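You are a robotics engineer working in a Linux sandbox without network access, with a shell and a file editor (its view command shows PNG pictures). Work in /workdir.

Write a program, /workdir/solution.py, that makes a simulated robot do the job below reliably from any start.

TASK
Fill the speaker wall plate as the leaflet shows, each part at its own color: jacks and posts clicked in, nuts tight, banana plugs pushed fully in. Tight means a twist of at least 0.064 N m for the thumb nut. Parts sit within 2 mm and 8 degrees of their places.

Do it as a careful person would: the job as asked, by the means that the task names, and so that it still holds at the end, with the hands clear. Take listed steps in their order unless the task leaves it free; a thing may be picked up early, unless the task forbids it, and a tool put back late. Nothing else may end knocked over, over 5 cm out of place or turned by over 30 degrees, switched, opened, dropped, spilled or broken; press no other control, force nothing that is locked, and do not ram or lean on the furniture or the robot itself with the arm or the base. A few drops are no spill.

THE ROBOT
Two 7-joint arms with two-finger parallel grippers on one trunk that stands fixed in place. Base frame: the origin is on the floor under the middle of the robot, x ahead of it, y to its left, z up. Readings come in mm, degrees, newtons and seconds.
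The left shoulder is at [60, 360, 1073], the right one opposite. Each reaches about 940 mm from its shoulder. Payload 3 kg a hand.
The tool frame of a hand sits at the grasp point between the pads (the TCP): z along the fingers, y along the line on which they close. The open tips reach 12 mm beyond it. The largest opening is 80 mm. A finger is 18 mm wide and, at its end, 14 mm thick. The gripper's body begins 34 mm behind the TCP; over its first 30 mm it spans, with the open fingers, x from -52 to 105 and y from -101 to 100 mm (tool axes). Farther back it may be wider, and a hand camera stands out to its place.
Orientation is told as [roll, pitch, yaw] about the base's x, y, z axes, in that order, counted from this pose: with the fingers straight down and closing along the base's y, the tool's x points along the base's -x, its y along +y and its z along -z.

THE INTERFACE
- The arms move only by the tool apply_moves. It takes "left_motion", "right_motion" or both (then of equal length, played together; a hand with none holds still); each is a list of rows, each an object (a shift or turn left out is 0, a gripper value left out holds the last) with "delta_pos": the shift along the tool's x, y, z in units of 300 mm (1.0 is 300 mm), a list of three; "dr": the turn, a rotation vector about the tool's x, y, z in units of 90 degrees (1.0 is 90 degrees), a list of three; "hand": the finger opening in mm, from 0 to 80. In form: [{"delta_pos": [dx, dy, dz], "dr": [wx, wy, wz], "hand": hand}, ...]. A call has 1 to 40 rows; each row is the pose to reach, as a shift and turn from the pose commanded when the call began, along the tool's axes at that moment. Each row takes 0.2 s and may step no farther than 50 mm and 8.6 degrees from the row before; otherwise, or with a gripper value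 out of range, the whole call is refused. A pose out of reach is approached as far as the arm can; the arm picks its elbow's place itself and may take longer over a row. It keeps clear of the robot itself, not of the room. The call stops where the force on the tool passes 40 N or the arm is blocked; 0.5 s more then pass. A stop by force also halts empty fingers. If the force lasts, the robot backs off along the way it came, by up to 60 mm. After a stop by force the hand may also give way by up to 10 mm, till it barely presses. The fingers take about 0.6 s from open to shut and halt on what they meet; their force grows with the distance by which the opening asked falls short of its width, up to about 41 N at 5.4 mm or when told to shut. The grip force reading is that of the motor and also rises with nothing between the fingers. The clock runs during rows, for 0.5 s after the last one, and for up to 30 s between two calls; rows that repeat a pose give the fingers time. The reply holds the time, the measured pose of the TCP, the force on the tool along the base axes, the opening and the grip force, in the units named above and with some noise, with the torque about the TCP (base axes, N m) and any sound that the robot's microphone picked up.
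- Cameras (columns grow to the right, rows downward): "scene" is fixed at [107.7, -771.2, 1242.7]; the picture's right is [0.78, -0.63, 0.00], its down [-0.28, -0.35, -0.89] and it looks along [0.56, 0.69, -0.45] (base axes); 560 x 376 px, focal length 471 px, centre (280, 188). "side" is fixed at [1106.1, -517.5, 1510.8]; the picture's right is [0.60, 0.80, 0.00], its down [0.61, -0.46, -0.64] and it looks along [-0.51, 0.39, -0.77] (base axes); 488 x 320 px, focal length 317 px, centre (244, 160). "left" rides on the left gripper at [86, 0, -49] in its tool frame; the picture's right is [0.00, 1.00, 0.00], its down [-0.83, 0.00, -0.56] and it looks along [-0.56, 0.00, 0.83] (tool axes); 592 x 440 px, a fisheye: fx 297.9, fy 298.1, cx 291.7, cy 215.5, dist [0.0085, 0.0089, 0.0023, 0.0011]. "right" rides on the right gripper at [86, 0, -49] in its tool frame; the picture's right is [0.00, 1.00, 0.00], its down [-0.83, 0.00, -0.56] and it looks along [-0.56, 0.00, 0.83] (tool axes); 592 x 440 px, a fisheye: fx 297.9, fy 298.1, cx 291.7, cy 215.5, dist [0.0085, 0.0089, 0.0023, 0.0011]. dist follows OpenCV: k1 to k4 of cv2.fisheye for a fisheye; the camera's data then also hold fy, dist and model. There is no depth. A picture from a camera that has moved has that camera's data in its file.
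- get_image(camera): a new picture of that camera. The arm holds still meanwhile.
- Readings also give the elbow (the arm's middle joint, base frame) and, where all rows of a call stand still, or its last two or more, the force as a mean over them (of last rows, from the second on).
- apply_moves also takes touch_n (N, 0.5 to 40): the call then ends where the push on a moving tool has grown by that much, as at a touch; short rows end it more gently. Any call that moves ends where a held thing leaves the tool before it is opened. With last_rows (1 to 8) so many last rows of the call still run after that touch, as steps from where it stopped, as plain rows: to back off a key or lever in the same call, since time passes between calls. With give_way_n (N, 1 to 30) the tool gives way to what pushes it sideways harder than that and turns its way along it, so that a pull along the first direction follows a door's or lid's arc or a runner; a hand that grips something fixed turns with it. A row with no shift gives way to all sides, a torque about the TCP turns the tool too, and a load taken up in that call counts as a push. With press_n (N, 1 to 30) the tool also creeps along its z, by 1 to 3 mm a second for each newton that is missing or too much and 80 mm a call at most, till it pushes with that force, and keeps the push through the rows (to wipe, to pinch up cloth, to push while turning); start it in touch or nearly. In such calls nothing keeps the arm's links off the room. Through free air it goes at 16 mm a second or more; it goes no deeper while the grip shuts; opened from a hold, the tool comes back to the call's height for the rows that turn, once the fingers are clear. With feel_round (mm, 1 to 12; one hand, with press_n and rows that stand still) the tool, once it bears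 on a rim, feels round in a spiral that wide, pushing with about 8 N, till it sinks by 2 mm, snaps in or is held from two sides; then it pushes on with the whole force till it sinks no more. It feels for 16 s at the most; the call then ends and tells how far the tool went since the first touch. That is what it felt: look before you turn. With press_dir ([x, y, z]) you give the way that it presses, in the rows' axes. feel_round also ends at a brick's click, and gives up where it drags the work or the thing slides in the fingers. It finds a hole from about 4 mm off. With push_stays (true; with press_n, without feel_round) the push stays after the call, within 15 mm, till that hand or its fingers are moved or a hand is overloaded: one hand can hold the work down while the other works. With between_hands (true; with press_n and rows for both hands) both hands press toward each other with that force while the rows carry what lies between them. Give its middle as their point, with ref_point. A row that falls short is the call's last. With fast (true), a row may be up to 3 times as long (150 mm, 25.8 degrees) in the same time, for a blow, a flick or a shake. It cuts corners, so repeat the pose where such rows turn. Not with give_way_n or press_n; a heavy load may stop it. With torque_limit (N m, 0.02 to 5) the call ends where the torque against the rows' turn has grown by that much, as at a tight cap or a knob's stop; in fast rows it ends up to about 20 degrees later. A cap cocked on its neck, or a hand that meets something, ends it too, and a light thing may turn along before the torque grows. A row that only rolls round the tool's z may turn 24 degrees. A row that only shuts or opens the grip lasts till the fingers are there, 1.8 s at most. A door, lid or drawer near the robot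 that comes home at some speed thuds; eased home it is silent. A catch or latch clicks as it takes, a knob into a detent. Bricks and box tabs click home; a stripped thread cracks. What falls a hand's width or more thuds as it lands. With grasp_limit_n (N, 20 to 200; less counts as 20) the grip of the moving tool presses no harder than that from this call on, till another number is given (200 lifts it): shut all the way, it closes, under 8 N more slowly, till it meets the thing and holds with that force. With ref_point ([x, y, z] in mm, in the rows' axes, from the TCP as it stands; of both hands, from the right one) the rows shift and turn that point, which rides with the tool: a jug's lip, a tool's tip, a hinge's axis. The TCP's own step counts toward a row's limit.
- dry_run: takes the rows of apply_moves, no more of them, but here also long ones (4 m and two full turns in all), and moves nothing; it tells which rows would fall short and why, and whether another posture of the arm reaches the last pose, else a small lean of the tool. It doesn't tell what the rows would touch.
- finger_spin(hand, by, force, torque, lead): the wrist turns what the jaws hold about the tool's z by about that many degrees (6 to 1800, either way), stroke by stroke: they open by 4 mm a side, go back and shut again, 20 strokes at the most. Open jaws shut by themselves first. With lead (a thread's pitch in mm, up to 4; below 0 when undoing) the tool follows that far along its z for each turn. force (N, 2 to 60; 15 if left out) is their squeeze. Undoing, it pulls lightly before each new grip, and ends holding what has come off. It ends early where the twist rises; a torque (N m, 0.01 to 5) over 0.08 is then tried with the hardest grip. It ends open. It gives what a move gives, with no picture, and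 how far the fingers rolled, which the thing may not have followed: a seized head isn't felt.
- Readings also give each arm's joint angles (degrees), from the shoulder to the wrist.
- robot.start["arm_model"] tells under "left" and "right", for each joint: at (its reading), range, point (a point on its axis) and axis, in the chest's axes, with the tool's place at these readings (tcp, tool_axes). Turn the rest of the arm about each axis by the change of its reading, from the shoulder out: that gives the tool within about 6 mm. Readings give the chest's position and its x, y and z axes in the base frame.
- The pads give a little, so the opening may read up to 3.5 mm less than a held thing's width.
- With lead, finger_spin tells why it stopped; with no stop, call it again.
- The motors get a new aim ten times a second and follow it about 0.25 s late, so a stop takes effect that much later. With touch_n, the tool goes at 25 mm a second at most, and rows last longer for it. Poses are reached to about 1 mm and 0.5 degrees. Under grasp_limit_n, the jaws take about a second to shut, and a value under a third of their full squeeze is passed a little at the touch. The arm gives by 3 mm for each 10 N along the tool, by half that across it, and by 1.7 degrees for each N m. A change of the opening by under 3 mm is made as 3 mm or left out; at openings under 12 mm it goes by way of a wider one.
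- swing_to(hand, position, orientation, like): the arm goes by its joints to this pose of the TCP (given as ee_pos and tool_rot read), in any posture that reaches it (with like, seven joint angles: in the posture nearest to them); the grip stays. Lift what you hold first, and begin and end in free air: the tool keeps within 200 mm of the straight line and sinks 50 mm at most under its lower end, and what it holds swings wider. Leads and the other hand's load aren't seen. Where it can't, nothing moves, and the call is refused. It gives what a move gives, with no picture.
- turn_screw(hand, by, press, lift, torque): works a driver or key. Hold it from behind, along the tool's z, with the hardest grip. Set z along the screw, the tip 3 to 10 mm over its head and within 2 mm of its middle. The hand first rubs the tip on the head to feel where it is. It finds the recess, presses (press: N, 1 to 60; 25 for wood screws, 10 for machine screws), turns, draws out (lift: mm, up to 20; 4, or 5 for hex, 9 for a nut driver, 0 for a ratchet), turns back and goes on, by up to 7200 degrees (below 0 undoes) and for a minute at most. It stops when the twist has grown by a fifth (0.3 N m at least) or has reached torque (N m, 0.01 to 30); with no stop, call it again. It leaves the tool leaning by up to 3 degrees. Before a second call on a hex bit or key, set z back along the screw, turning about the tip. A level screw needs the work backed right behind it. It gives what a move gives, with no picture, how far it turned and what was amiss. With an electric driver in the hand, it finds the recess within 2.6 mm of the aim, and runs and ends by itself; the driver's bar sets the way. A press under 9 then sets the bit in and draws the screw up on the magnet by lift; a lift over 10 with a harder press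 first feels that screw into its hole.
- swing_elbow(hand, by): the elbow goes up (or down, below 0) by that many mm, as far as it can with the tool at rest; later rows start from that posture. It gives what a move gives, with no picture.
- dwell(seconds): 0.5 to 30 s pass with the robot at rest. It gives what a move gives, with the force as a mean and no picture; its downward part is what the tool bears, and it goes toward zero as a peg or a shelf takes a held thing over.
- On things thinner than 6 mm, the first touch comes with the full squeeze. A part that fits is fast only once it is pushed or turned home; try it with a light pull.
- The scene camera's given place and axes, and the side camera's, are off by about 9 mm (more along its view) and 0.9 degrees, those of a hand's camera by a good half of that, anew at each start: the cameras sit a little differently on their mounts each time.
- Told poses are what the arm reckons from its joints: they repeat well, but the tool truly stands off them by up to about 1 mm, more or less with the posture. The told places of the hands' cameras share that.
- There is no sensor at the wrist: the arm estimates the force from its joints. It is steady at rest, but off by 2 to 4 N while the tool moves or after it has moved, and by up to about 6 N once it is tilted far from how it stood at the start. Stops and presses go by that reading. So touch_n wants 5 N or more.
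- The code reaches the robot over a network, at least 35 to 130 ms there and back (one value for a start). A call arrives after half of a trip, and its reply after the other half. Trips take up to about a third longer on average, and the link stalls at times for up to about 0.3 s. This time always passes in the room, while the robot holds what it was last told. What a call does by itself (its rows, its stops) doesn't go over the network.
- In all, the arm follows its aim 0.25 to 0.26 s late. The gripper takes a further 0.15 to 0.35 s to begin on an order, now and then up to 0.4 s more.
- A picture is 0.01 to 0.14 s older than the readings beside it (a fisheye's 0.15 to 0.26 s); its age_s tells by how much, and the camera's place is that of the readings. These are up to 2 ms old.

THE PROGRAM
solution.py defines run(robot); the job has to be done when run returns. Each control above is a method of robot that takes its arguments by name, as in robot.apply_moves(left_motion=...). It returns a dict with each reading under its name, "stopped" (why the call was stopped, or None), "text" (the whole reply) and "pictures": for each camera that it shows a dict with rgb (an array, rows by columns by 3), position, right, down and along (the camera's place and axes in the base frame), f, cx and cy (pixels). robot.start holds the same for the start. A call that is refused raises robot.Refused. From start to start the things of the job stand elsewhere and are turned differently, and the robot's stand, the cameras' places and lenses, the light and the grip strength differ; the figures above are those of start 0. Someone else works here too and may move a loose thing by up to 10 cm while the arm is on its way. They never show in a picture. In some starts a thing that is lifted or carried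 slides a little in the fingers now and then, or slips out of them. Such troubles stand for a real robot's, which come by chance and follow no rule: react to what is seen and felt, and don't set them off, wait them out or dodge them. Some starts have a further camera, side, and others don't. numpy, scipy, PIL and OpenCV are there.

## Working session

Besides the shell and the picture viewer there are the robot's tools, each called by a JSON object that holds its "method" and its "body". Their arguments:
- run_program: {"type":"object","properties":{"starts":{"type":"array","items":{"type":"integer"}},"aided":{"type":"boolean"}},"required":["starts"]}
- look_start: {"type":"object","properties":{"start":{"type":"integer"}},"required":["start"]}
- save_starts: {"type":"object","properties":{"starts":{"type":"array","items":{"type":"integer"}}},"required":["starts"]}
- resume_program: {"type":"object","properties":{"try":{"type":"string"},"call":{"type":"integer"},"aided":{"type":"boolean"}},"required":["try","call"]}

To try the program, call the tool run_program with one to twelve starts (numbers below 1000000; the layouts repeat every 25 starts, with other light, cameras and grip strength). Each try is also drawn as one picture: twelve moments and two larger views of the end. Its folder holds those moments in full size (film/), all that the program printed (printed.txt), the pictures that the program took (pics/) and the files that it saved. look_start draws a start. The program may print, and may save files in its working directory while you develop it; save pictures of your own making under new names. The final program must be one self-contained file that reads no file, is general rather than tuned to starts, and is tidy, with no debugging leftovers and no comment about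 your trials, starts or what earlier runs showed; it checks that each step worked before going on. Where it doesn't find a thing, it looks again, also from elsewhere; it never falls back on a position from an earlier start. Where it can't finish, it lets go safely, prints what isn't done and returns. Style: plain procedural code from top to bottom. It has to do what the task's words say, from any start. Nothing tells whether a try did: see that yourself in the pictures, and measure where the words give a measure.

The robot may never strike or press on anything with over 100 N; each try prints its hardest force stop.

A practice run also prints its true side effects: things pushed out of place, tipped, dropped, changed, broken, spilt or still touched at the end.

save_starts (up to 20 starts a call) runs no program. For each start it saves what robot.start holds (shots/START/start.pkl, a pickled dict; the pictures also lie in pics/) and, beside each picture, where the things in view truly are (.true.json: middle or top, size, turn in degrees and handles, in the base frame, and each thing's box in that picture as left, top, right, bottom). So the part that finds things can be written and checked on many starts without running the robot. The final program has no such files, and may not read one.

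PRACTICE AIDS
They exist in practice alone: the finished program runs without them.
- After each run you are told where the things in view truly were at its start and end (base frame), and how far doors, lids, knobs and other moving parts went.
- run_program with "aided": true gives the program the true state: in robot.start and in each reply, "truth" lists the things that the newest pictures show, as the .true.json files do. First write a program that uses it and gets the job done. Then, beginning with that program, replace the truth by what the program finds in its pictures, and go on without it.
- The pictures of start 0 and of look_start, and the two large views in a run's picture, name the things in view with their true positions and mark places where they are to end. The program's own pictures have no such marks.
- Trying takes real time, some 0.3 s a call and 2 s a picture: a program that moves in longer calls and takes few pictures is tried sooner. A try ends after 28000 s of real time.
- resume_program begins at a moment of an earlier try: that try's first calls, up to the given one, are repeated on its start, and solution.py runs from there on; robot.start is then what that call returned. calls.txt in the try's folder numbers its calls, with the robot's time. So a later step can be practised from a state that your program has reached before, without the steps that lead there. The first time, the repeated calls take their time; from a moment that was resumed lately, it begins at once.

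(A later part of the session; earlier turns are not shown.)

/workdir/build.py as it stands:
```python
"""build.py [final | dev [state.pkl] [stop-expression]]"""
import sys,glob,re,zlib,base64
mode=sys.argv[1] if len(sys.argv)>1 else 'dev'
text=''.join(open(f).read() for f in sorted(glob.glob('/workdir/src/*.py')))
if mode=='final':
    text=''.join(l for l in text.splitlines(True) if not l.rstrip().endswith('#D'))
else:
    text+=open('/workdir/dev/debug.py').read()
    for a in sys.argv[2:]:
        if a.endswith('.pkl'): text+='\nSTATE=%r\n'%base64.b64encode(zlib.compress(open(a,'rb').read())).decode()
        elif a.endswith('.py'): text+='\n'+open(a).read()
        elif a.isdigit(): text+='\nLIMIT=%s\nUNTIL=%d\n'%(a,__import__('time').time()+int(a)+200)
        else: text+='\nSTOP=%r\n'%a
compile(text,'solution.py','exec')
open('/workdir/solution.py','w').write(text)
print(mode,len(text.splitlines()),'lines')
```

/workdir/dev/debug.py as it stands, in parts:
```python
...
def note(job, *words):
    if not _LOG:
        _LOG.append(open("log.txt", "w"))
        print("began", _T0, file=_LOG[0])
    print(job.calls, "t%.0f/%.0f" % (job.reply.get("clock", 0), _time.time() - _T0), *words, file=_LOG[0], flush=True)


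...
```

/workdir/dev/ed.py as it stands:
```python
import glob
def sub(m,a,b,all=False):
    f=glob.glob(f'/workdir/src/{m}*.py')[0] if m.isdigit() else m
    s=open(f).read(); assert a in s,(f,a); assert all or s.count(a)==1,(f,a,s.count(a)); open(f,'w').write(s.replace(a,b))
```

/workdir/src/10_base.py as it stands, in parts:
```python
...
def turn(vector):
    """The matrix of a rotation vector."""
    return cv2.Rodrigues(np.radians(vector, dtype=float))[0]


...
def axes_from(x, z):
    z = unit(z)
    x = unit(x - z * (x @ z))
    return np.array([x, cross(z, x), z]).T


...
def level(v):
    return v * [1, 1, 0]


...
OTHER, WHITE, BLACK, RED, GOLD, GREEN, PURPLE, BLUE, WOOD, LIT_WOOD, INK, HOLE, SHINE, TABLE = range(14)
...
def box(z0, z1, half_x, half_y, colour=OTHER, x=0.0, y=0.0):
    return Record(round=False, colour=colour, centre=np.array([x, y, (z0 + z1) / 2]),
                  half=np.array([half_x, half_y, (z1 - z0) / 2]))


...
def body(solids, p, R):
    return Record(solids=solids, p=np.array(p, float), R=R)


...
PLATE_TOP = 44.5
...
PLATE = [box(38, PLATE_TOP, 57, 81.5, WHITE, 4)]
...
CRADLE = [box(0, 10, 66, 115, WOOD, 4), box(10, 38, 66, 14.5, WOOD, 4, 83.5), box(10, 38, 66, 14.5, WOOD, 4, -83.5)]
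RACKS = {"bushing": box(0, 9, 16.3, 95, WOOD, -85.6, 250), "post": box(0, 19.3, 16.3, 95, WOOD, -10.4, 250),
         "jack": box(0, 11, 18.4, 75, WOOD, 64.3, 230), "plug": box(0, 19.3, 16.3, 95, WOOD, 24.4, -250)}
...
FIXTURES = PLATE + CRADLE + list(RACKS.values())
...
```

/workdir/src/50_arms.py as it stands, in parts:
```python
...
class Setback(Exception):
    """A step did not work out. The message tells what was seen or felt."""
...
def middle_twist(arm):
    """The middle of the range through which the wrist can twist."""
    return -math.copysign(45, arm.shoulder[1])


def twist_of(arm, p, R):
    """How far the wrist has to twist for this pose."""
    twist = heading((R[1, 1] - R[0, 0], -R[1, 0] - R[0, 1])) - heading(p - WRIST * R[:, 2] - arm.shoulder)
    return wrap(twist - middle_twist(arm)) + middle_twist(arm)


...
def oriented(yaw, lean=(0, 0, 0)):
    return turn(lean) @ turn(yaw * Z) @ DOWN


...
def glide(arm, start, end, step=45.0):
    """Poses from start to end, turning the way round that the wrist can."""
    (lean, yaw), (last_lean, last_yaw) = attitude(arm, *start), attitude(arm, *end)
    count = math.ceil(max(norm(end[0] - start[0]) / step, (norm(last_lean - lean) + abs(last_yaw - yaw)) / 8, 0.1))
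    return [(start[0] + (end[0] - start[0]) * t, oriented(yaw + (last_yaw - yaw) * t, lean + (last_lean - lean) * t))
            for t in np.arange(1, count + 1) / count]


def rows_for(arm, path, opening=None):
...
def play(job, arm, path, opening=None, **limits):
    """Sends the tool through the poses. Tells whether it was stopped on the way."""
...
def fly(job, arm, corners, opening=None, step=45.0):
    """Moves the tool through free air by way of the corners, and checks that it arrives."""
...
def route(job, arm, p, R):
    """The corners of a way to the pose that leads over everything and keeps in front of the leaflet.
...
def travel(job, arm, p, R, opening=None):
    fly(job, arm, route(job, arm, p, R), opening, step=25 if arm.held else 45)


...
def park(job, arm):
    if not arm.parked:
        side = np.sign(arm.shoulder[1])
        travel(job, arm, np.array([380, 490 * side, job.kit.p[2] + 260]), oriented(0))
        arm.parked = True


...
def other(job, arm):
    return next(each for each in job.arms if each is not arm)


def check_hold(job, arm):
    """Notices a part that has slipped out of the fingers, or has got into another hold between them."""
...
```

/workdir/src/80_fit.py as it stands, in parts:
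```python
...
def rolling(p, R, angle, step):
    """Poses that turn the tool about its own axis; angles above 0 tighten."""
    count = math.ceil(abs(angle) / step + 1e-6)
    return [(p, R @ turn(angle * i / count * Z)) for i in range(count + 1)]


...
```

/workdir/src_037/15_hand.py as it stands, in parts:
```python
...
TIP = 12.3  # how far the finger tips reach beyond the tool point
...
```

```bash
cd /workdir; cat > /tmp/e.py <<'EOF'
import sys; sys.path.insert(0,'/workdir/dev')
from ed import sub
sub('10','''FIXTURES = PLATE + CRADLE + list(RACKS.values())
''','''FIXTURES = PLATE + CRADLE + list(RACKS.values())
KIT_BULK = FIXTURES + [box(0, PLATE_TOP, 57, 81.5, WHITE, 4)]  # no hand goes under the plate
''')
sub('30','return body(FIXTURES, p, R), corrections','return body(KIT_BULK, p, R), corrections')
sub('55','job.kit = body(FIXTURES, p, turn(yaw * Z))','job.kit = body(KIT_BULK, p, turn(yaw * Z))')
sub('70','''    travel(job, taker, part.p + (kind.neck + TIP + 55) * up, axes_from(-X, -up), width + 14)
''','''    roomy_place = np.array([max(place[0], 540), 130 * side[1], job.kit.p[2] + 200])  # for the wrist to lean over
    travel(job, taker, roomy_place, oriented(0), width + 14)
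    fly(job, taker, [(p, axes_from(-X, -up)) for p in (roomy_place, part.p + (kind.neck + TIP + 55) * up)])
''')
sub('70','np.arange(-60, 61, 20) - heading','np.arange(-30, 31, 15) - heading')
sub('50','''def can_travel(job, arm, p, R):
    """Whether the arm gets to the pose, once the other one is out of its way."""
    park(job, other(job, arm))
    corners = route(job, arm, p, R)
    path = [pose for start, end in zip([arm.aim, *corners], corners) for pose in glide(arm, start, end, 200)[::-4][::-1]]
    reply = job.robot.dry_run(**{arm.name + "_motion": rows_for(arm, path)})
    job.calls += 1  #D
    if "would fall short" in reply["text"]: note(job, "dry", reply["text"][:300])  #D
    return "would fall short" not in reply["text"]
''','''def can_play(job, arm, path):
    reply = job.robot.dry_run(**{arm.name + "_motion": rows_for(arm, path)})
    job.calls += 1  #D
    if "would fall short" in reply["text"]: note(job, "dry", reply["text"][:300], np.round(arm.joints))  #D
    return "would fall short" not in reply["text"]


def can_travel(job, arm, p, R):
    """Whether the arm gets to the pose, once the other one is out of its way."""
    park(job, other(job, arm))
    corners = route(job, arm, p, R)
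    return can_play(job, arm, [pose for start, end in zip([arm.aim, *corners], corners)
                               for pose in glide(arm, start, end, 200)[::-4][::-1]])
''')
sub('80','''    back = rolling(above, arm.aim[1], twist_of(arm, *arm.aim) - middle_twist(arm) - 120, 23)
    forth = rolling(on, back[-1][1], 240, 23)
    play(job, arm, back[:1] + back + forth[:1] + forth + forth[-1:], 0)
    note(job, "rubbed %.1f" % (arm.p[2] - p[2]), level(arm.p - p))  #D
    return arm.p[2] - p[2]
''','''    for sweep in (240, 180, 120):
        back = rolling(above, arm.aim[1], twist_of(arm, *arm.aim) - middle_twist(arm) - sweep / 2, 23)
        forth = rolling(on, back[-1][1], sweep, 23)
        path = back[:1] + back + forth[:1] + forth + forth[-1:]
        if can_play(job, arm, path):
            play(job, arm, path, 0)
            note(job, "rubbed %.1f" % (arm.p[2] - p[2]), level(arm.p - p))  #D
            return arm.p[2] - p[2]
    raise Setback(f"the {arm.name} wrist cannot roll over the nut")
''')
sub('70','''    check_hold(job, taker)


def resting''','''    check_hold(job, taker)
    note(job, "handed", np.round(taker.joints))  #D


def resting''')
EOF
python3 /tmp/e.py; cat /sys/fs/cgroup/memory.max 2>/dev/null; free -m; nproc; df -h /workdir | tail -1; du -sh runs; python3 build.py dev 'job.doubt>=24' 5400
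```

```text
               total        used        free      shared  buff/cache   available
Mem:            3984         341        3653          13         223        3642
Swap:              0           0           0
2
/dev/vda        252G  4.7G   77G   6% /
3.2G	runs
dev 2055 lines
```

{"method": "run_program", "body": {"starts": [101,102,107,110,112,114,116,119,123,124], "aided": true}}

```text
start 101: the program ran to its end; ended at 1958 s after 1127 calls; force stops 0; side effects: none; picture: runs/039_start101/film.png
truly, at the start (base frame, mm): insulating bushing middle [765.0, 46.0, 747.0], turned 106.0 degrees; banana plug middle [760.0, -463.0, 767.0], turned -90.0 degrees; insulating bushing middle [652.0, -77.0, 747.0], turned -30.0 degrees; banana plug middle [760.0, -371.0, 767.0], turned -90.0 degrees; insulating bushing middle [605.0, 28.0, 747.0], turned 152.0 degrees; banana plug middle [760.0, -509.0, 767.0], turned -90.0 degrees; insulating bushing middle [747.0, -324.0, 747.0], turned 17.0 degrees; banana plug middle [760.0, -417.0, 767.0], turned -90.0 degrees; binding post middle [725.0, 37.0, 762.0], turned -90.0 degrees; thumb nut middle [677.0, -432.0, 748.0], turned 105.0 degrees; binding post middle [746.0, 171.0, 749.0], turned 145.0 degrees; thumb nut middle [730.0, -554.0, 748.0], turned -50.0 degrees; binding post middle [726.0, -48.0, 749.0], turned 165.0 degrees; thumb nut middle [668.0, -321.0, 748.0], turned -127.0 degrees; binding post middle [725.0, 83.0, 762.0], turned -90.0 degrees; thumb nut middle [576.0, -456.0, 748.0], turned -19.0 degrees
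truly, at the end (base frame, mm): insulating bushing middle [712.0, -242.0, 786.0], turned 121.0 degrees; banana plug middle [760.0, -463.0, 767.0], turned -90.0 degrees; insulating bushing middle [712.0, -138.0, 786.0], turned -10.0 degrees; banana plug middle [760.0, -371.0, 767.0], turned -90.0 degrees; insulating bushing middle [760.0, -138.0, 786.0], turned 141.0 degrees; banana plug middle [760.0, -509.0, 767.0], turned -90.0 degrees; insulating bushing middle [760.0, -242.0, 786.0], turned -70.0 degrees; banana plug middle [760.0, -417.0, 767.0], turned -90.0 degrees; binding post middle [713.0, -138.0, 793.0], turned -99.0 degrees; thumb nut middle [713.0, -138.0, 814.0], turned 122.0 degrees; binding post middle [712.0, -241.0, 793.0], turned 62.0 degrees; thumb nut middle [712.0, -241.0, 811.0], turned -49.0 degrees; binding post middle [761.0, -242.0, 794.0], turned 90.0 degrees; thumb nut middle [760.0, -138.0, 811.0], turned -137.0 degrees; binding post middle [760.0, -138.0, 793.0], turned -102.0 degrees; thumb nut middle [761.0, -242.0, 811.0], turned -40.0 degrees
the right hand met something 3 mm before its aim
the right hand met something 3 mm before its aim
the top of the nut is 10 mm from where it belongs
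the nut stays 20 mm above its place
no black nut is to be seen
there is no way to take hold of the nut
no black nut is to be seen
the nut is not where it was
no black nut is to be seen
no black nut is to be seen
no black nut is to be seen
stopped for debugging

start 102: the program ran to its end; ended at 1798 s after 1089 calls; force stops 1, the hardest at 40 N; side effects: none; picture: runs/039_start102/film.png
truly, at the start (base frame, mm): insulating bushing middle [482.0, -102.0, 747.0], turned 118.0 degrees; banana plug middle [660.0, -463.0, 767.0], turned -90.0 degrees; insulating bushing middle [609.0, -57.0, 747.0], turned -163.0 degrees; banana plug middle [660.0, -371.0, 767.0], turned -90.0 degrees; insulating bushing middle [597.0, 125.0, 747.0], turned 102.0 degrees; banana plug middle [660.0, -509.0, 767.0], turned -90.0 degrees; insulating bushing middle [586.0, 45.0, 747.0], turned -121.0 degrees; banana plug middle [660.0, -417.0, 767.0], turned -90.0 degrees; binding post middle [625.0, 37.0, 762.0], turned -90.0 degrees; thumb nut middle [557.0, -301.0, 748.0], turned 66.0 degrees; binding post middle [775.0, 166.0, 749.0], turned 150.0 degrees; thumb nut middle [595.0, -527.0, 748.0], turned -107.0 degrees; binding post middle [683.0, -49.0, 749.0], turned 133.0 degrees; thumb nut middle [617.0, -393.0, 748.0], turned -172.0 degrees; binding post middle [625.0, 83.0, 762.0], turned -90.0 degrees; thumb nut middle [697.0, -452.0, 748.0], turned 125.0 degrees
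truly, at the end (base frame, mm): insulating bushing middle [660.0, -138.0, 786.0], turned 98.0 degrees; banana plug middle [612.0, -242.0, 826.0], turned -70.0 degrees; insulating bushing middle [612.0, -242.0, 786.0], turned 120.0 degrees; banana plug middle [612.0, -138.0, 826.0], turned -70.0 degrees; insulating bushing middle [660.0, -242.0, 786.0], turned 122.0 degrees; banana plug middle [660.0, -243.0, 826.0], turned -74.0 degrees; insulating bushing middle [612.0, -138.0, 786.0], turned -120.0 degrees; banana plug middle [659.0, -139.0, 826.0], turned -69.0 degrees; binding post middle [612.0, -138.0, 794.0], turned -142.0 degrees; thumb nut middle [612.0, -138.0, 811.0], turned 45.0 degrees; binding post middle [612.0, -242.0, 794.0], turned 96.0 degrees; thumb nut middle [612.0, -242.0, 811.0], turned -146.0 degrees; binding post middle [660.0, -242.0, 794.0], turned 110.0 degrees; thumb nut middle [659.0, -139.0, 811.0], turned -169.0 degrees; binding post middle [659.0, -139.0, 794.0], turned -132.0 degrees; thumb nut middle [660.0, -242.0, 811.0], turned 144.0 degrees
the fingers closed to 0 mm on a jack of 34 mm
the jack is not where it was
the right arm did not get to [ 380. -490. 1000.]
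a post was heard to come loose
the left arm did not get to [ 612. -138.  834.]
a post was heard to come loose

start 107: the program ran to its end; ended at 1326 s after 850 calls; force stops 2, the hardest at 40 N; side effects: none; picture: runs/039_start107/film.png
truly, at the start (base frame, mm): insulating bushing middle [379.0, 77.0, 747.0], turned -134.0 degrees; banana plug middle [560.0, -413.0, 767.0], turned -90.0 degrees; insulating bushing middle [664.0, -34.0, 747.0], turned -9.0 degrees; banana plug middle [560.0, -321.0, 767.0], turned -90.0 degrees; insulating bushing middle [484.0, 8.0, 747.0], turned -169.0 degrees; banana plug middle [560.0, -459.0, 767.0], turned -90.0 degrees; insulating bushing middle [629.0, -127.0, 747.0], turned 175.0 degrees; banana plug middle [560.0, -367.0, 767.0], turned -90.0 degrees; binding post middle [525.0, 87.0, 762.0], turned -90.0 degrees; thumb nut middle [439.0, -364.0, 748.0], turned -114.0 degrees; binding post middle [525.0, 179.0, 762.0], turned -90.0 degrees; thumb nut middle [460.0, -463.0, 748.0], turned -40.0 degrees; binding post middle [490.0, 63.0, 749.0], turned -79.0 degrees; thumb nut middle [492.0, -321.0, 748.0], turned 25.0 degrees; binding post middle [553.0, 127.0, 749.0], turned 114.0 degrees; thumb nut middle [381.0, -300.0, 748.0], turned -8.0 degrees
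truly, at the end (base frame, mm): insulating bushing middle [560.0, -192.0, 786.0], turned 139.0 degrees; banana plug middle [512.0, -192.0, 826.0], turned -71.0 degrees; insulating bushing middle [512.0, -193.0, 786.0], turned -3.0 degrees; banana plug middle [512.0, -88.0, 826.0], turned -65.0 degrees; insulating bushing middle [512.0, -88.0, 786.0], turned 167.0 degrees; banana plug middle [560.0, -192.0, 826.0], turned -70.0 degrees; insulating bushing middle [560.0, -88.0, 786.0], turned 136.0 degrees; banana plug middle [560.0, -88.0, 826.0], turned -70.0 degrees; binding post middle [512.0, -88.0, 794.0], turned -86.0 degrees; thumb nut middle [512.0, -192.0, 811.0], turned -85.0 degrees; binding post middle [512.0, -192.0, 794.0], turned -118.0 degrees; thumb nut middle [512.0, -88.0, 811.0], turned 18.0 degrees; binding post middle [560.0, -88.0, 793.0], turned -145.0 degrees; thumb nut middle [560.0, -88.0, 811.0], turned 31.0 degrees; binding post middle [560.0, -192.0, 793.0], turned 101.0 degrees; thumb nut middle [560.0, -192.0, 811.0], turned -77.0 degrees
the post is no longer between the fingers

start 110: the program ran to its end; ended at 1662 s after 1013 calls; force stops 0; side effects: none; picture: runs/039_start110/film.png
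truly, at the start (base frame, mm): insulating bushing middle [625.0, -117.0, 747.0], turned -45.0 degrees; banana plug middle [760.0, -463.0, 767.0], turned -90.0 degrees; insulating bushing middle [873.0, 136.0, 747.0], turned -4.0 degrees; banana plug middle [760.0, -371.0, 767.0], turned -90.0 degrees; insulating bushing middle [564.0, -24.0, 747.0], turned 125.0 degrees; banana plug middle [760.0, -509.0, 767.0], turned -90.0 degrees; insulating bushing middle [539.0, -142.0, 747.0], turned 36.0 degrees; banana plug middle [760.0, -417.0, 767.0], turned -90.0 degrees; binding post middle [767.0, -19.0, 749.0], turned 109.0 degrees; thumb nut middle [584.0, -376.0, 748.0], turned 151.0 degrees; binding post middle [765.0, 127.0, 749.0], turned -179.0 degrees; thumb nut middle [618.0, -474.0, 748.0], turned 89.0 degrees; binding post middle [725.0, -9.0, 762.0], turned -90.0 degrees; thumb nut middle [698.0, -446.0, 748.0], turned -157.0 degrees; binding post middle [725.0, 83.0, 762.0], turned -90.0 degrees; thumb nut middle [631.0, -351.0, 748.0], turned -69.0 degrees
truly, at the end (base frame, mm): insulating bushing middle [712.0, -138.0, 786.0], turned -40.0 degrees; banana plug middle [713.0, -138.0, 826.0], turned -70.0 degrees; insulating bushing middle [712.0, -242.0, 786.0], turned -60.0 degrees; banana plug middle [712.0, -243.0, 826.0], turned -90.0 degrees; insulating bushing middle [761.0, -242.0, 786.0], turned 87.0 degrees; banana plug middle [761.0, -242.0, 826.0], turned -75.0 degrees; insulating bushing middle [760.0, -138.0, 786.0], turned 27.0 degrees; banana plug middle [759.0, -138.0, 826.0], turned -70.0 degrees; binding post middle [712.0, -242.0, 794.0], turned 91.0 degrees; thumb nut middle [713.0, -138.0, 811.0], turned 171.0 degrees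; binding post middle [713.0, -138.0, 793.0], turned 112.0 degrees; thumb nut middle [712.0, -242.0, 811.0], turned 90.0 degrees; binding post middle [760.0, -138.0, 794.0], turned -69.0 degrees; thumb nut middle [761.0, -242.0, 811.0], turned -166.0 degrees; binding post middle [761.0, -242.0, 793.0], turned -144.0 degrees; thumb nut middle [760.0, -138.0, 811.0], turned -48.0 degrees
the top of the jack is 12 mm from where it belongs
the jack is no longer between the fingers
the fingers closed to 0 mm on a jack of 25 mm
the jack is not where it was
the jack is no longer between the fingers

start 112: the program ran to its end; ended at 1571 s after 921 calls; force stops 0; side effects: spkplug is still touched; picture: runs/039_start112/film.png
truly, at the start (base frame, mm): insulating bushing middle [380.0, 41.0, 747.0], turned 177.0 degrees; banana plug middle [510.0, -363.0, 767.0], turned -90.0 degrees; insulating bushing middle [572.0, -64.0, 747.0], turned -53.0 degrees; banana plug middle [510.0, -271.0, 767.0], turned -90.0 degrees; insulating bushing middle [601.0, 44.0, 747.0], turned -117.0 degrees; banana plug middle [510.0, -409.0, 767.0], turned -90.0 degrees; insulating bushing middle [375.0, -268.0, 747.0], turned 158.0 degrees; banana plug middle [510.0, -317.0, 767.0], turned -90.0 degrees; binding post middle [475.0, 137.0, 762.0], turned -90.0 degrees; thumb nut middle [576.0, -342.0, 748.0], turned 3.0 degrees; binding post middle [593.0, 223.0, 749.0], turned 2.0 degrees; thumb nut middle [455.0, -446.0, 748.0], turned -86.0 degrees; binding post middle [467.0, 47.0, 749.0], turned -7.0 degrees; thumb nut middle [410.0, -138.0, 748.0], turned -176.0 degrees; binding post middle [509.0, 167.0, 749.0], turned -64.0 degrees; thumb nut middle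 [442.0, -395.0, 748.0], turned 175.0 degrees
truly, at the end (base frame, mm): insulating bushing middle [510.0, -142.0, 786.0], turned 109.0 degrees; banana plug middle [462.0, -38.0, 826.0], turned -50.0 degrees; insulating bushing middle [462.0, -142.0, 786.0], turned -126.0 degrees; banana plug middle [400.0, 6.0, 884.0], turned 157.0 degrees; insulating bushing middle [510.0, -38.0, 786.0], turned -112.0 degrees; banana plug middle [511.0, -38.0, 826.0], turned -50.0 degrees; insulating bushing middle [462.0, -38.0, 786.0], turned 177.0 degrees; banana plug middle [511.0, -141.0, 826.0], turned -110.0 degrees; binding post middle [462.0, -37.0, 793.0], turned -105.0 degrees; thumb nut middle [462.0, -37.0, 811.0], turned 35.0 degrees; binding post middle [463.0, -142.0, 793.0], turned 102.0 degrees; thumb nut middle [463.0, -142.0, 811.0], turned 32.0 degrees; binding post middle [511.0, -38.0, 793.0], turned -158.0 degrees; thumb nut middle [511.0, -141.0, 811.0], turned -169.0 degrees; binding post middle [511.0, -141.0, 793.0], turned 94.0 degrees; thumb nut middle [511.0, -38.0, 811.0], turned -149.0 degrees
the left arm did not get to [ 380.  490. 1001.]
the fingers closed to 0 mm on a plug of 12 mm
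the fingers closed to 0 mm on a plug of 12 mm
the fingers closed to 0 mm on a plug of 12 mm
the plug is not where it was
the plug is not where it was
the plug is not where it was
the plug is no longer between the fingers
the plug cannot be put in as it is held
there is no room to set the plug down
there is no room to set the plug down
there is no room to set the plug down
stopped for debugging

start 114: the program ran to its end; ended at 1860 s after 1111 calls; force stops 0; side effects: none; picture: runs/039_start114/film.png
truly, at the start (base frame, mm): insulating bushing middle [799.0, 208.0, 747.0], turned -47.0 degrees; banana plug middle [710.0, -363.0, 767.0], turned -90.0 degrees; insulating bushing middle [554.0, -64.0, 747.0], turned 122.0 degrees; banana plug middle [710.0, -271.0, 767.0], turned -90.0 degrees; insulating bushing middle [561.0, 5.0, 747.0], turned -166.0 degrees; banana plug middle [710.0, -409.0, 767.0], turned -90.0 degrees; insulating bushing middle [680.0, -222.0, 747.0], turned -139.0 degrees; banana plug middle [710.0, -317.0, 767.0], turned -90.0 degrees; binding post middle [720.0, 135.0, 749.0], turned 84.0 degrees; thumb nut middle [543.0, -172.0, 748.0], turned 87.0 degrees; binding post middle [706.0, 254.0, 749.0], turned -124.0 degrees; thumb nut middle [665.0, -432.0, 748.0], turned -67.0 degrees; binding post middle [714.0, 34.0, 749.0], turned 70.0 degrees; thumb nut middle [672.0, -266.0, 748.0], turned 44.0 degrees; binding post middle [675.0, 183.0, 762.0], turned -90.0 degrees; thumb nut middle [528.0, -346.0, 748.0], turned 115.0 degrees
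truly, at the end (base frame, mm): insulating bushing middle [662.0, -38.0, 786.0], turned -87.0 degrees; banana plug middle [662.0, -142.0, 826.0], turned -70.0 degrees; insulating bushing middle [662.0, -142.0, 786.0], turned 109.0 degrees; banana plug middle [662.0, -38.0, 826.0], turned -85.0 degrees; insulating bushing middle [710.0, -142.0, 786.0], turned -178.0 degrees; banana plug middle [710.0, -38.0, 826.0], turned -70.0 degrees; insulating bushing middle [710.0, -38.0, 786.0], turned 96.0 degrees; banana plug middle [710.0, -142.0, 826.0], turned -70.0 degrees; binding post middle [662.0, -38.0, 794.0], turned 110.0 degrees; thumb nut middle [662.0, -142.0, 811.0], turned 74.0 degrees; binding post middle [662.0, -142.0, 794.0], turned 92.0 degrees; thumb nut middle [662.0, -38.0, 811.0], turned -93.0 degrees; binding post middle [710.0, -142.0, 793.0], turned 110.0 degrees; thumb nut middle [710.0, -38.0, 811.0], turned -92.0 degrees; binding post middle [710.0, -38.0, 794.0], turned 75.0 degrees; thumb nut middle [710.0, -142.0, 811.0], turned 135.0 degrees
a post was heard to come loose
the post did not click
a post was heard to come loose
a post was heard to come loose

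start 116: the program ran to its end; ended at 1794 s after 1079 calls; force stops 0; side effects: none; picture: runs/039_start116/film.png
truly, at the start (base frame, mm): insulating bushing middle [706.0, 1.0, 747.0], turned -146.0 degrees; banana plug middle [710.0, -463.0, 767.0], turned -90.0 degrees; insulating bushing middle [872.0, 81.0, 747.0], turned 171.0 degrees; banana plug middle [710.0, -371.0, 767.0], turned -90.0 degrees; insulating bushing middle [523.0, -229.0, 747.0], turned -64.0 degrees; banana plug middle [710.0, -509.0, 767.0], turned -90.0 degrees; insulating bushing middle [578.0, -151.0, 747.0], turned -4.0 degrees; banana plug middle [710.0, -417.0, 767.0], turned -90.0 degrees; binding post middle [538.0, 14.0, 749.0], turned -93.0 degrees; thumb nut middle [644.0, -434.0, 748.0], turned 167.0 degrees; binding post middle [732.0, 124.0, 749.0], turned 127.0 degrees; thumb nut middle [486.0, -532.0, 748.0], turned 141.0 degrees; binding post middle [694.0, -57.0, 749.0], turned 144.0 degrees; thumb nut middle [556.0, -298.0, 748.0], turned 107.0 degrees; binding post middle [705.0, 73.0, 749.0], turned -117.0 degrees; thumb nut middle [647.0, -335.0, 748.0], turned -70.0 degrees
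truly, at the end (base frame, mm): insulating bushing middle [662.0, -242.0, 786.0], turned -138.0 degrees; banana plug middle [661.0, -243.0, 826.0], turned -70.0 degrees; insulating bushing middle [710.0, -242.0, 786.0], turned -98.0 degrees; banana plug middle [662.0, -138.0, 826.0], turned -70.0 degrees; insulating bushing middle [662.0, -138.0, 786.0], turned -65.0 degrees; banana plug middle [710.0, -242.0, 826.0], turned -75.0 degrees; insulating bushing middle [711.0, -138.0, 786.0], turned 0.0 degrees; banana plug middle [711.0, -138.0, 826.0], turned -70.0 degrees; binding post middle [662.0, -138.0, 793.0], turned -142.0 degrees; thumb nut middle [661.0, -242.0, 811.0], turned -177.0 degrees; binding post middle [661.0, -242.0, 794.0], turned 83.0 degrees; thumb nut middle [662.0, -138.0, 811.0], turned 164.0 degrees; binding post middle [710.0, -242.0, 794.0], turned 166.0 degrees; thumb nut middle [711.0, -138.0, 811.0], turned 112.0 degrees; binding post middle [711.0, -138.0, 793.0], turned 109.0 degrees; thumb nut middle [710.0, -242.0, 811.0], turned -9.0 degrees
the jack is not where it was
the jack stays 18 mm above its place
the jack stays 18 mm above its place
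the post is no longer between the fingers
the post is no longer between the fingers
the fingers closed to 0 mm on a nut of 18 mm
the nut is not where it was

start 119: the program ran to its end; ended at 118 s after 63 calls; force stops 0; side effects: spkjack green is still touched; picture: runs/039_start119/film.png
truly, at the start (base frame, mm): insulating bushing middle [575.0, 3.0, 749.0], turned 84.0 degrees; banana plug middle [710.0, -463.0, 767.0], turned -90.0 degrees; insulating bushing middle [566.0, -64.0, 747.0], turned 179.0 degrees; banana plug middle [710.0, -371.0, 767.0], turned -90.0 degrees; insulating bushing middle [483.0, 37.0, 747.0], turned -137.0 degrees; banana plug middle [710.0, -509.0, 767.0], turned -90.0 degrees; insulating bushing middle [793.0, -174.0, 747.0], turned -24.0 degrees; banana plug middle [710.0, -417.0, 767.0], turned -90.0 degrees; binding post middle [675.0, 37.0, 762.0], turned -90.0 degrees; thumb nut middle [615.0, -417.0, 748.0], turned -97.0 degrees; binding post middle [553.0, 137.0, 749.0], turned -138.0 degrees; thumb nut middle [632.0, -585.0, 748.0], turned 97.0 degrees; binding post middle [717.0, -62.0, 749.0], turned 169.0 degrees; thumb nut middle [580.0, -376.0, 748.0], turned -56.0 degrees; binding post middle [645.0, 91.0, 749.0], turned 110.0 degrees; thumb nut middle [661.0, -438.0, 748.0], turned -92.0 degrees
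truly, at the end (base frame, mm): insulating bushing middle [575.0, 3.0, 749.0], turned 84.0 degrees; banana plug middle [710.0, -463.0, 767.0], turned -90.0 degrees; insulating bushing middle [566.0, -64.0, 747.0], turned 179.0 degrees; banana plug middle [710.0, -371.0, 767.0], turned -90.0 degrees; insulating bushing middle [483.0, 37.0, 747.0], turned -137.0 degrees; banana plug middle [710.0, -509.0, 767.0], turned -90.0 degrees; insulating bushing middle [793.0, -174.0, 747.0], turned -24.0 degrees; banana plug middle [710.0, -417.0, 767.0], turned -90.0 degrees; binding post middle [675.0, 37.0, 762.0], turned -90.0 degrees; thumb nut middle [615.0, -417.0, 748.0], turned -97.0 degrees; binding post middle [553.0, 137.0, 749.0], turned -138.0 degrees; thumb nut middle [632.0, -585.0, 748.0], turned 97.0 degrees; binding post middle [717.0, -62.0, 749.0], turned 169.0 degrees; thumb nut middle [580.0, -376.0, 748.0], turned -56.0 degrees; binding post middle [645.0, 91.0, 749.0], turned 110.0 degrees; thumb nut middle [661.0, -438.0, 748.0], turned -92.0 degrees
there is no room to set the jack down
there is no room to set the jack down
there is no room to set the jack down
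there is no room to set the jack down
there is no room to set the jack down
there is no room to set the jack down
there is no room to set the jack down
there is no room to set the jack down
stopped for debugging

start 123: the program ran to its end; ended at 1782 s after 1019 calls; force stops 0; side effects: none; picture: runs/039_start123/film.png
truly, at the start (base frame, mm): insulating bushing middle [715.0, 56.0, 747.0], turned -118.0 degrees; banana plug middle [710.0, -463.0, 767.0], turned -90.0 degrees; insulating bushing middle [628.0, 93.0, 747.0], turned -120.0 degrees; banana plug middle [710.0, -371.0, 767.0], turned -90.0 degrees; insulating bushing middle [565.0, -105.0, 747.0], turned 53.0 degrees; banana plug middle [710.0, -509.0, 767.0], turned -90.0 degrees; insulating bushing middle [494.0, -345.0, 747.0], turned 89.0 degrees; banana plug middle [710.0, -417.0, 767.0], turned -90.0 degrees; binding post middle [675.0, 37.0, 762.0], turned -90.0 degrees; thumb nut middle [664.0, -403.0, 748.0], turned -61.0 degrees; binding post middle [716.0, 126.0, 749.0], turned -147.0 degrees; thumb nut middle [546.0, -421.0, 748.0], turned 50.0 degrees; binding post middle [667.0, -48.0, 749.0], turned 146.0 degrees; thumb nut middle [681.0, -326.0, 748.0], turned 38.0 degrees; binding post middle [546.0, -19.0, 749.0], turned -86.0 degrees; thumb nut middle [601.0, -346.0, 748.0], turned 31.0 degrees
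truly, at the end (base frame, mm): insulating bushing middle [662.0, -242.0, 786.0], turned -102.0 degrees; banana plug middle [662.0, -242.0, 826.0], turned -70.0 degrees; insulating bushing middle [710.0, -243.0, 786.0], turned -100.0 degrees; banana plug middle [662.0, -138.0, 826.0], turned -70.0 degrees; insulating bushing middle [662.0, -138.0, 786.0], turned 61.0 degrees; banana plug middle [710.0, -242.0, 826.0], turned -55.0 degrees; insulating bushing middle [710.0, -138.0, 786.0], turned 109.0 degrees; banana plug middle [710.0, -138.0, 826.0], turned -70.0 degrees; binding post middle [662.0, -138.0, 794.0], turned -111.0 degrees; thumb nut middle [662.0, -138.0, 811.0], turned -38.0 degrees; binding post middle [662.0, -242.0, 793.0], turned 109.0 degrees; thumb nut middle [662.0, -242.0, 811.0], turned 70.0 degrees; binding post middle [710.0, -242.0, 794.0], turned 74.0 degrees; thumb nut middle [710.0, -242.0, 811.0], turned -32.0 degrees; binding post middle [710.0, -138.0, 793.0], turned 110.0 degrees; thumb nut middle [710.0, -138.0, 811.0], turned 51.0 degrees
the post is no longer between the fingers
the right hand met something 15 mm before its aim

start 124: the program ran to its end; ended at 1670 s after 983 calls; force stops 0; side effects: none; picture: runs/039_start124/film.png
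truly, at the start (base frame, mm): insulating bushing middle [580.0, 62.0, 747.0], turned -121.0 degrees; banana plug middle [660.0, -463.0, 767.0], turned -90.0 degrees; insulating bushing middle [539.0, -115.0, 747.0], turned 76.0 degrees; banana plug middle [660.0, -371.0, 767.0], turned -90.0 degrees; insulating bushing middle [667.0, 55.0, 747.0], turned -101.0 degrees; banana plug middle [660.0, -509.0, 767.0], turned -90.0 degrees; insulating bushing middle [546.0, -287.0, 747.0], turned -3.0 degrees; banana plug middle [660.0, -417.0, 767.0], turned -90.0 degrees; binding post middle [625.0, 37.0, 762.0], turned -90.0 degrees; thumb nut middle [619.0, -323.0, 748.0], turned -83.0 degrees; binding post middle [625.0, 129.0, 762.0], turned -90.0 degrees; thumb nut middle [699.0, -469.0, 748.0], turned -32.0 degrees; binding post middle [655.0, -7.0, 749.0], turned -107.0 degrees; thumb nut middle [531.0, -225.0, 748.0], turned 134.0 degrees; binding post middle [673.0, 99.0, 749.0], turned -94.0 degrees; thumb nut middle [615.0, -391.0, 748.0], turned 110.0 degrees
truly, at the end (base frame, mm): insulating bushing middle [612.0, -138.0, 786.0], turned -151.0 degrees; banana plug middle [612.0, -242.0, 826.0], turned -65.0 degrees; insulating bushing middle [612.0, -242.0, 786.0], turned 96.0 degrees; banana plug middle [612.0, -138.0, 826.0], turned -70.0 degrees; insulating bushing middle [660.0, -242.0, 786.0], turned -96.0 degrees; banana plug middle [660.0, -242.0, 826.0], turned -55.0 degrees; insulating bushing middle [660.0, -138.0, 786.0], turned 15.0 degrees; banana plug middle [660.0, -138.0, 826.0], turned -70.0 degrees; binding post middle [612.0, -242.0, 794.0], turned -101.0 degrees; thumb nut middle [612.0, -242.0, 811.0], turned -154.0 degrees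; binding post middle [612.0, -138.0, 794.0], turned -131.0 degrees; thumb nut middle [612.0, -138.0, 811.0], turned -24.0 degrees; binding post middle [660.0, -242.0, 793.0], turned 110.0 degrees; thumb nut middle [660.0, -138.0, 811.0], turned 119.0 degrees; binding post middle [660.0, -138.0, 793.0], turned 90.0 degrees; thumb nut middle [660.0, -242.0, 811.0], turned 130.0 degrees
the jack is no longer between the fingers
a post was heard to come loose
```

```bash
cd /workdir; awk 'NR%12==1' /tmp/mem.log; sort -k2 -n /tmp/mem.log | tail -2; for r in runs/039_*; do echo $r $(head -1 $r/log.txt) $(tail -1 $r/log.txt | cut -c1-60); done; grep -c "dry" runs/039_*/log.txt
```

```text
07:27:00 351 3633 1 0.00
07:30:01 2124 1860 41 1.26
07:33:02 2496 1488 37 2.87
07:36:02 2126 1858 37 0.76
07:39:03 2192 1792 37 0.78
07:42:03 2178 1806 37 0.48
07:45:04 2135 1849 37 1.04
07:48:04 2131 1853 37 0.92
07:51:05 2203 1781 37 0.96
07:54:06 2163 1820 37 0.73
07:57:06 2177 1807 37 0.40
08:00:06 2154 1829 37 0.14
08:03:07 1948 2036 34 0.24
08:06:07 1952 2031 33 0.53
08:09:08 2004 1980 33 0.63
08:12:08 1342 2642 23 0.90
08:15:09 983 3001 14 0.21
08:18:09 636 3348 5 0.09
07:31:47 2738 1246 41 4.78
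07:31:31 2769 1215 41 4.53
runs/039_start101 began 1798270108.9756548 1127 t1958/3004 STEP goals 5 held [None, None]
runs/039_start102 began 1798270114.242149 1089 t1798/2649 END []
runs/039_start107 began 1798270153.9459348 850 t1326/2003 END []
runs/039_start110 began 1798270113.957871 1013 t1662/2581 END []
runs/039_start112 began 1798270156.7803695 921 t1541/2431 STEP goals 1 held [('plug', 'move'), None]
runs/039_start114 began 1798270071.8923888 1111 t1860/2924 END []
runs/039_start116 began 1798270070.705335 1079 t1794/2918 END []
runs/039_start119 began 1798270066.377081 63 t118/255 STEP goals 19 held [None, ('jack', 'move')]
runs/039_start123 began 1798270071.8560295 1019 t1782/2776 END []
runs/039_start124 began 1798270113.8806393 983 t1670/2579 END []
runs/039_start101/log.txt:0
runs/039_start102/log.txt:0
runs/039_start107/log.txt:0
runs/039_start110/log.txt:0
runs/039_start112/log.txt:26
runs/039_start114/log.txt:0
runs/039_start116/log.txt:0
runs/039_start119/log.txt:0
runs/039_start123/log.txt:0
runs/039_start124/log.txt:0
```

```bash
cd /workdir; dev/lg 039_start119 50 70 230 | tail -42
```

```text
52 t84/194 survey white bushing [107.4 16.9 6. ] tilt 0 head 0 share 0.84 match 0.50 
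52 t84/194 survey white bushing [-112.7 192.7 6.3] tilt 0 head 0 share 0.83 match 0.44 
52 t84/194 survey white bushing [-202.5 227. 6.1] tilt 0 head 0 share 0.76 match 0.52 
52 t84/194 survey red nut [ -21.5 -248.2 -0. ] tilt 0 head -0 share 0.75 match 0.46 
52 t84/194 survey red nut [-104.1 -186.8 0. ] tilt 0 head 1 share 0.71 match 0.53 
52 t84/194 survey black post [-135.6 326.5 8.4] tilt 90 head 41 share 0.63 match 0.49 
52 t84/194 survey red plug [ 26.3 -319.4 20.5] tilt 0 head -1 share 0.70 match 0.61 
52 t84/194 survey black nut [ -69.5 -227.5 -0.2] tilt 0 head -0 share 0.59 match 0.43 
52 t84/194 survey black nut [ -51.5 -395.5 -0.2] tilt 0 head -0 share 0.56 match 0.47 
52 t84/194 survey black plug [ 26.4 -273.6 20. ] tilt 0 head -1 share 0.62 match 0.46 
52 t84/194 survey red plug [ 25.9 -227.3 19.8] tilt 0 head -1 share 0.61 match 0.51 
52 t84/194 survey black post [-12.1 227.7 21.9] tilt 0 head -1 share 0.62 match 0.53 
52 t84/194 survey black plug [ 25.9 -181.1 20.5] tilt 0 head -1 share 0.45 match 0.44 
52 t84/194 survey black post [ 17.6 114.6 6.9] tilt 107 head 54 share 0.31 match 0.18 
52 t84/194 STEP goals 19 held [None, None]
53 t84/218 option right green jack foot move [776. -70. 755.] lean 0 twist -4 open 30/14 cost 34.3 room 56
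54 t108/221 mv r 9 [776.6 -70.3 889.8] e [ 0.3 -0.7 -0.1] 0.3 F [0.0, 0.0, 0.6] o 30.0 
56 t109/225 mv r 3 [776.2 -69.7 819.8] e [-0.1 -0.1 -0.1] 0.1 F [0.7, 0.1, -0.2] o 30.0 
57 t109/229 again green jack [ 98.5 123.8 10.3] tilt 83 head 18 share 0.80 match 0.39 
58 t109/231 option right green jack foot move [775. -71. 755.] lean 0 twist -4 open 31/15 cost 35.3 room 57
59 t112/232 mv r 2 [775.2 -70.8 785.1] e [-0.2 -0. 0.2] 0.3 F [-0.4, 0.4, 1.7] o 30.0 
60 t114/236 mv r 8 [775.7 -71.1 755. ] e [ 0.3 -0.3 0.1] 0.2 F [-0.2, 0.9, 0.5] o 30.0 {T8} 
61 t116/238 mv r 1 [775.5 -71.1 755. ] e [ 0.1 -0.3 0.1] 0.2 F [-0.3, 1.0, 0.0] o 16.0 {G20} 
62 t117/240 mv r 1 [775.5 -71. 755. ] e [ 0.1 -0.2 0.1] 0.2 F [-0.3, 0.9, 0.0] o 15.7 {G200} 
63 t118/243 mv r 4 [775.3 -71. 800.2] e [-0.1 -0.2 0.3] 0.2 F [-0.3, 0.0, -0.5] o 15.7 
63 t118/243 STEP goals 19 held [None, ('jack', 'move')]
63 t118/245 SETBACK there is no room to set the jack down
63 t118/245 STEP goals 19 held [None, ('jack', 'move')]
63 t118/247 SETBACK there is no room to set the jack down
63 t118/247 STEP goals 19 held [None, ('jack', 'move')]
63 t118/248 SETBACK there is no room to set the jack down
63 t118/248 STEP goals 19 held [None, ('jack', 'move')]
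63 t118/250 SETBACK there is no room to set the jack down
63 t118/250 STEP goals 19 held [None, ('jack', 'move')]
63 t118/251 SETBACK there is no room to set the jack down
63 t118/251 STEP goals 19 held [None, ('jack', 'move')]
63 t118/253 SETBACK there is no room to set the jack down
63 t118/253 STEP goals 19 held [None, ('jack', 'move')]
63 t118/254 SETBACK there is no room to set the jack down
63 t118/254 STEP goals 19 held [None, ('jack', 'move')]
63 t118/255 SETBACK there is no room to set the jack down
63 t118/255 STEP goals 19 held [None, ('jack', 'move')]
```

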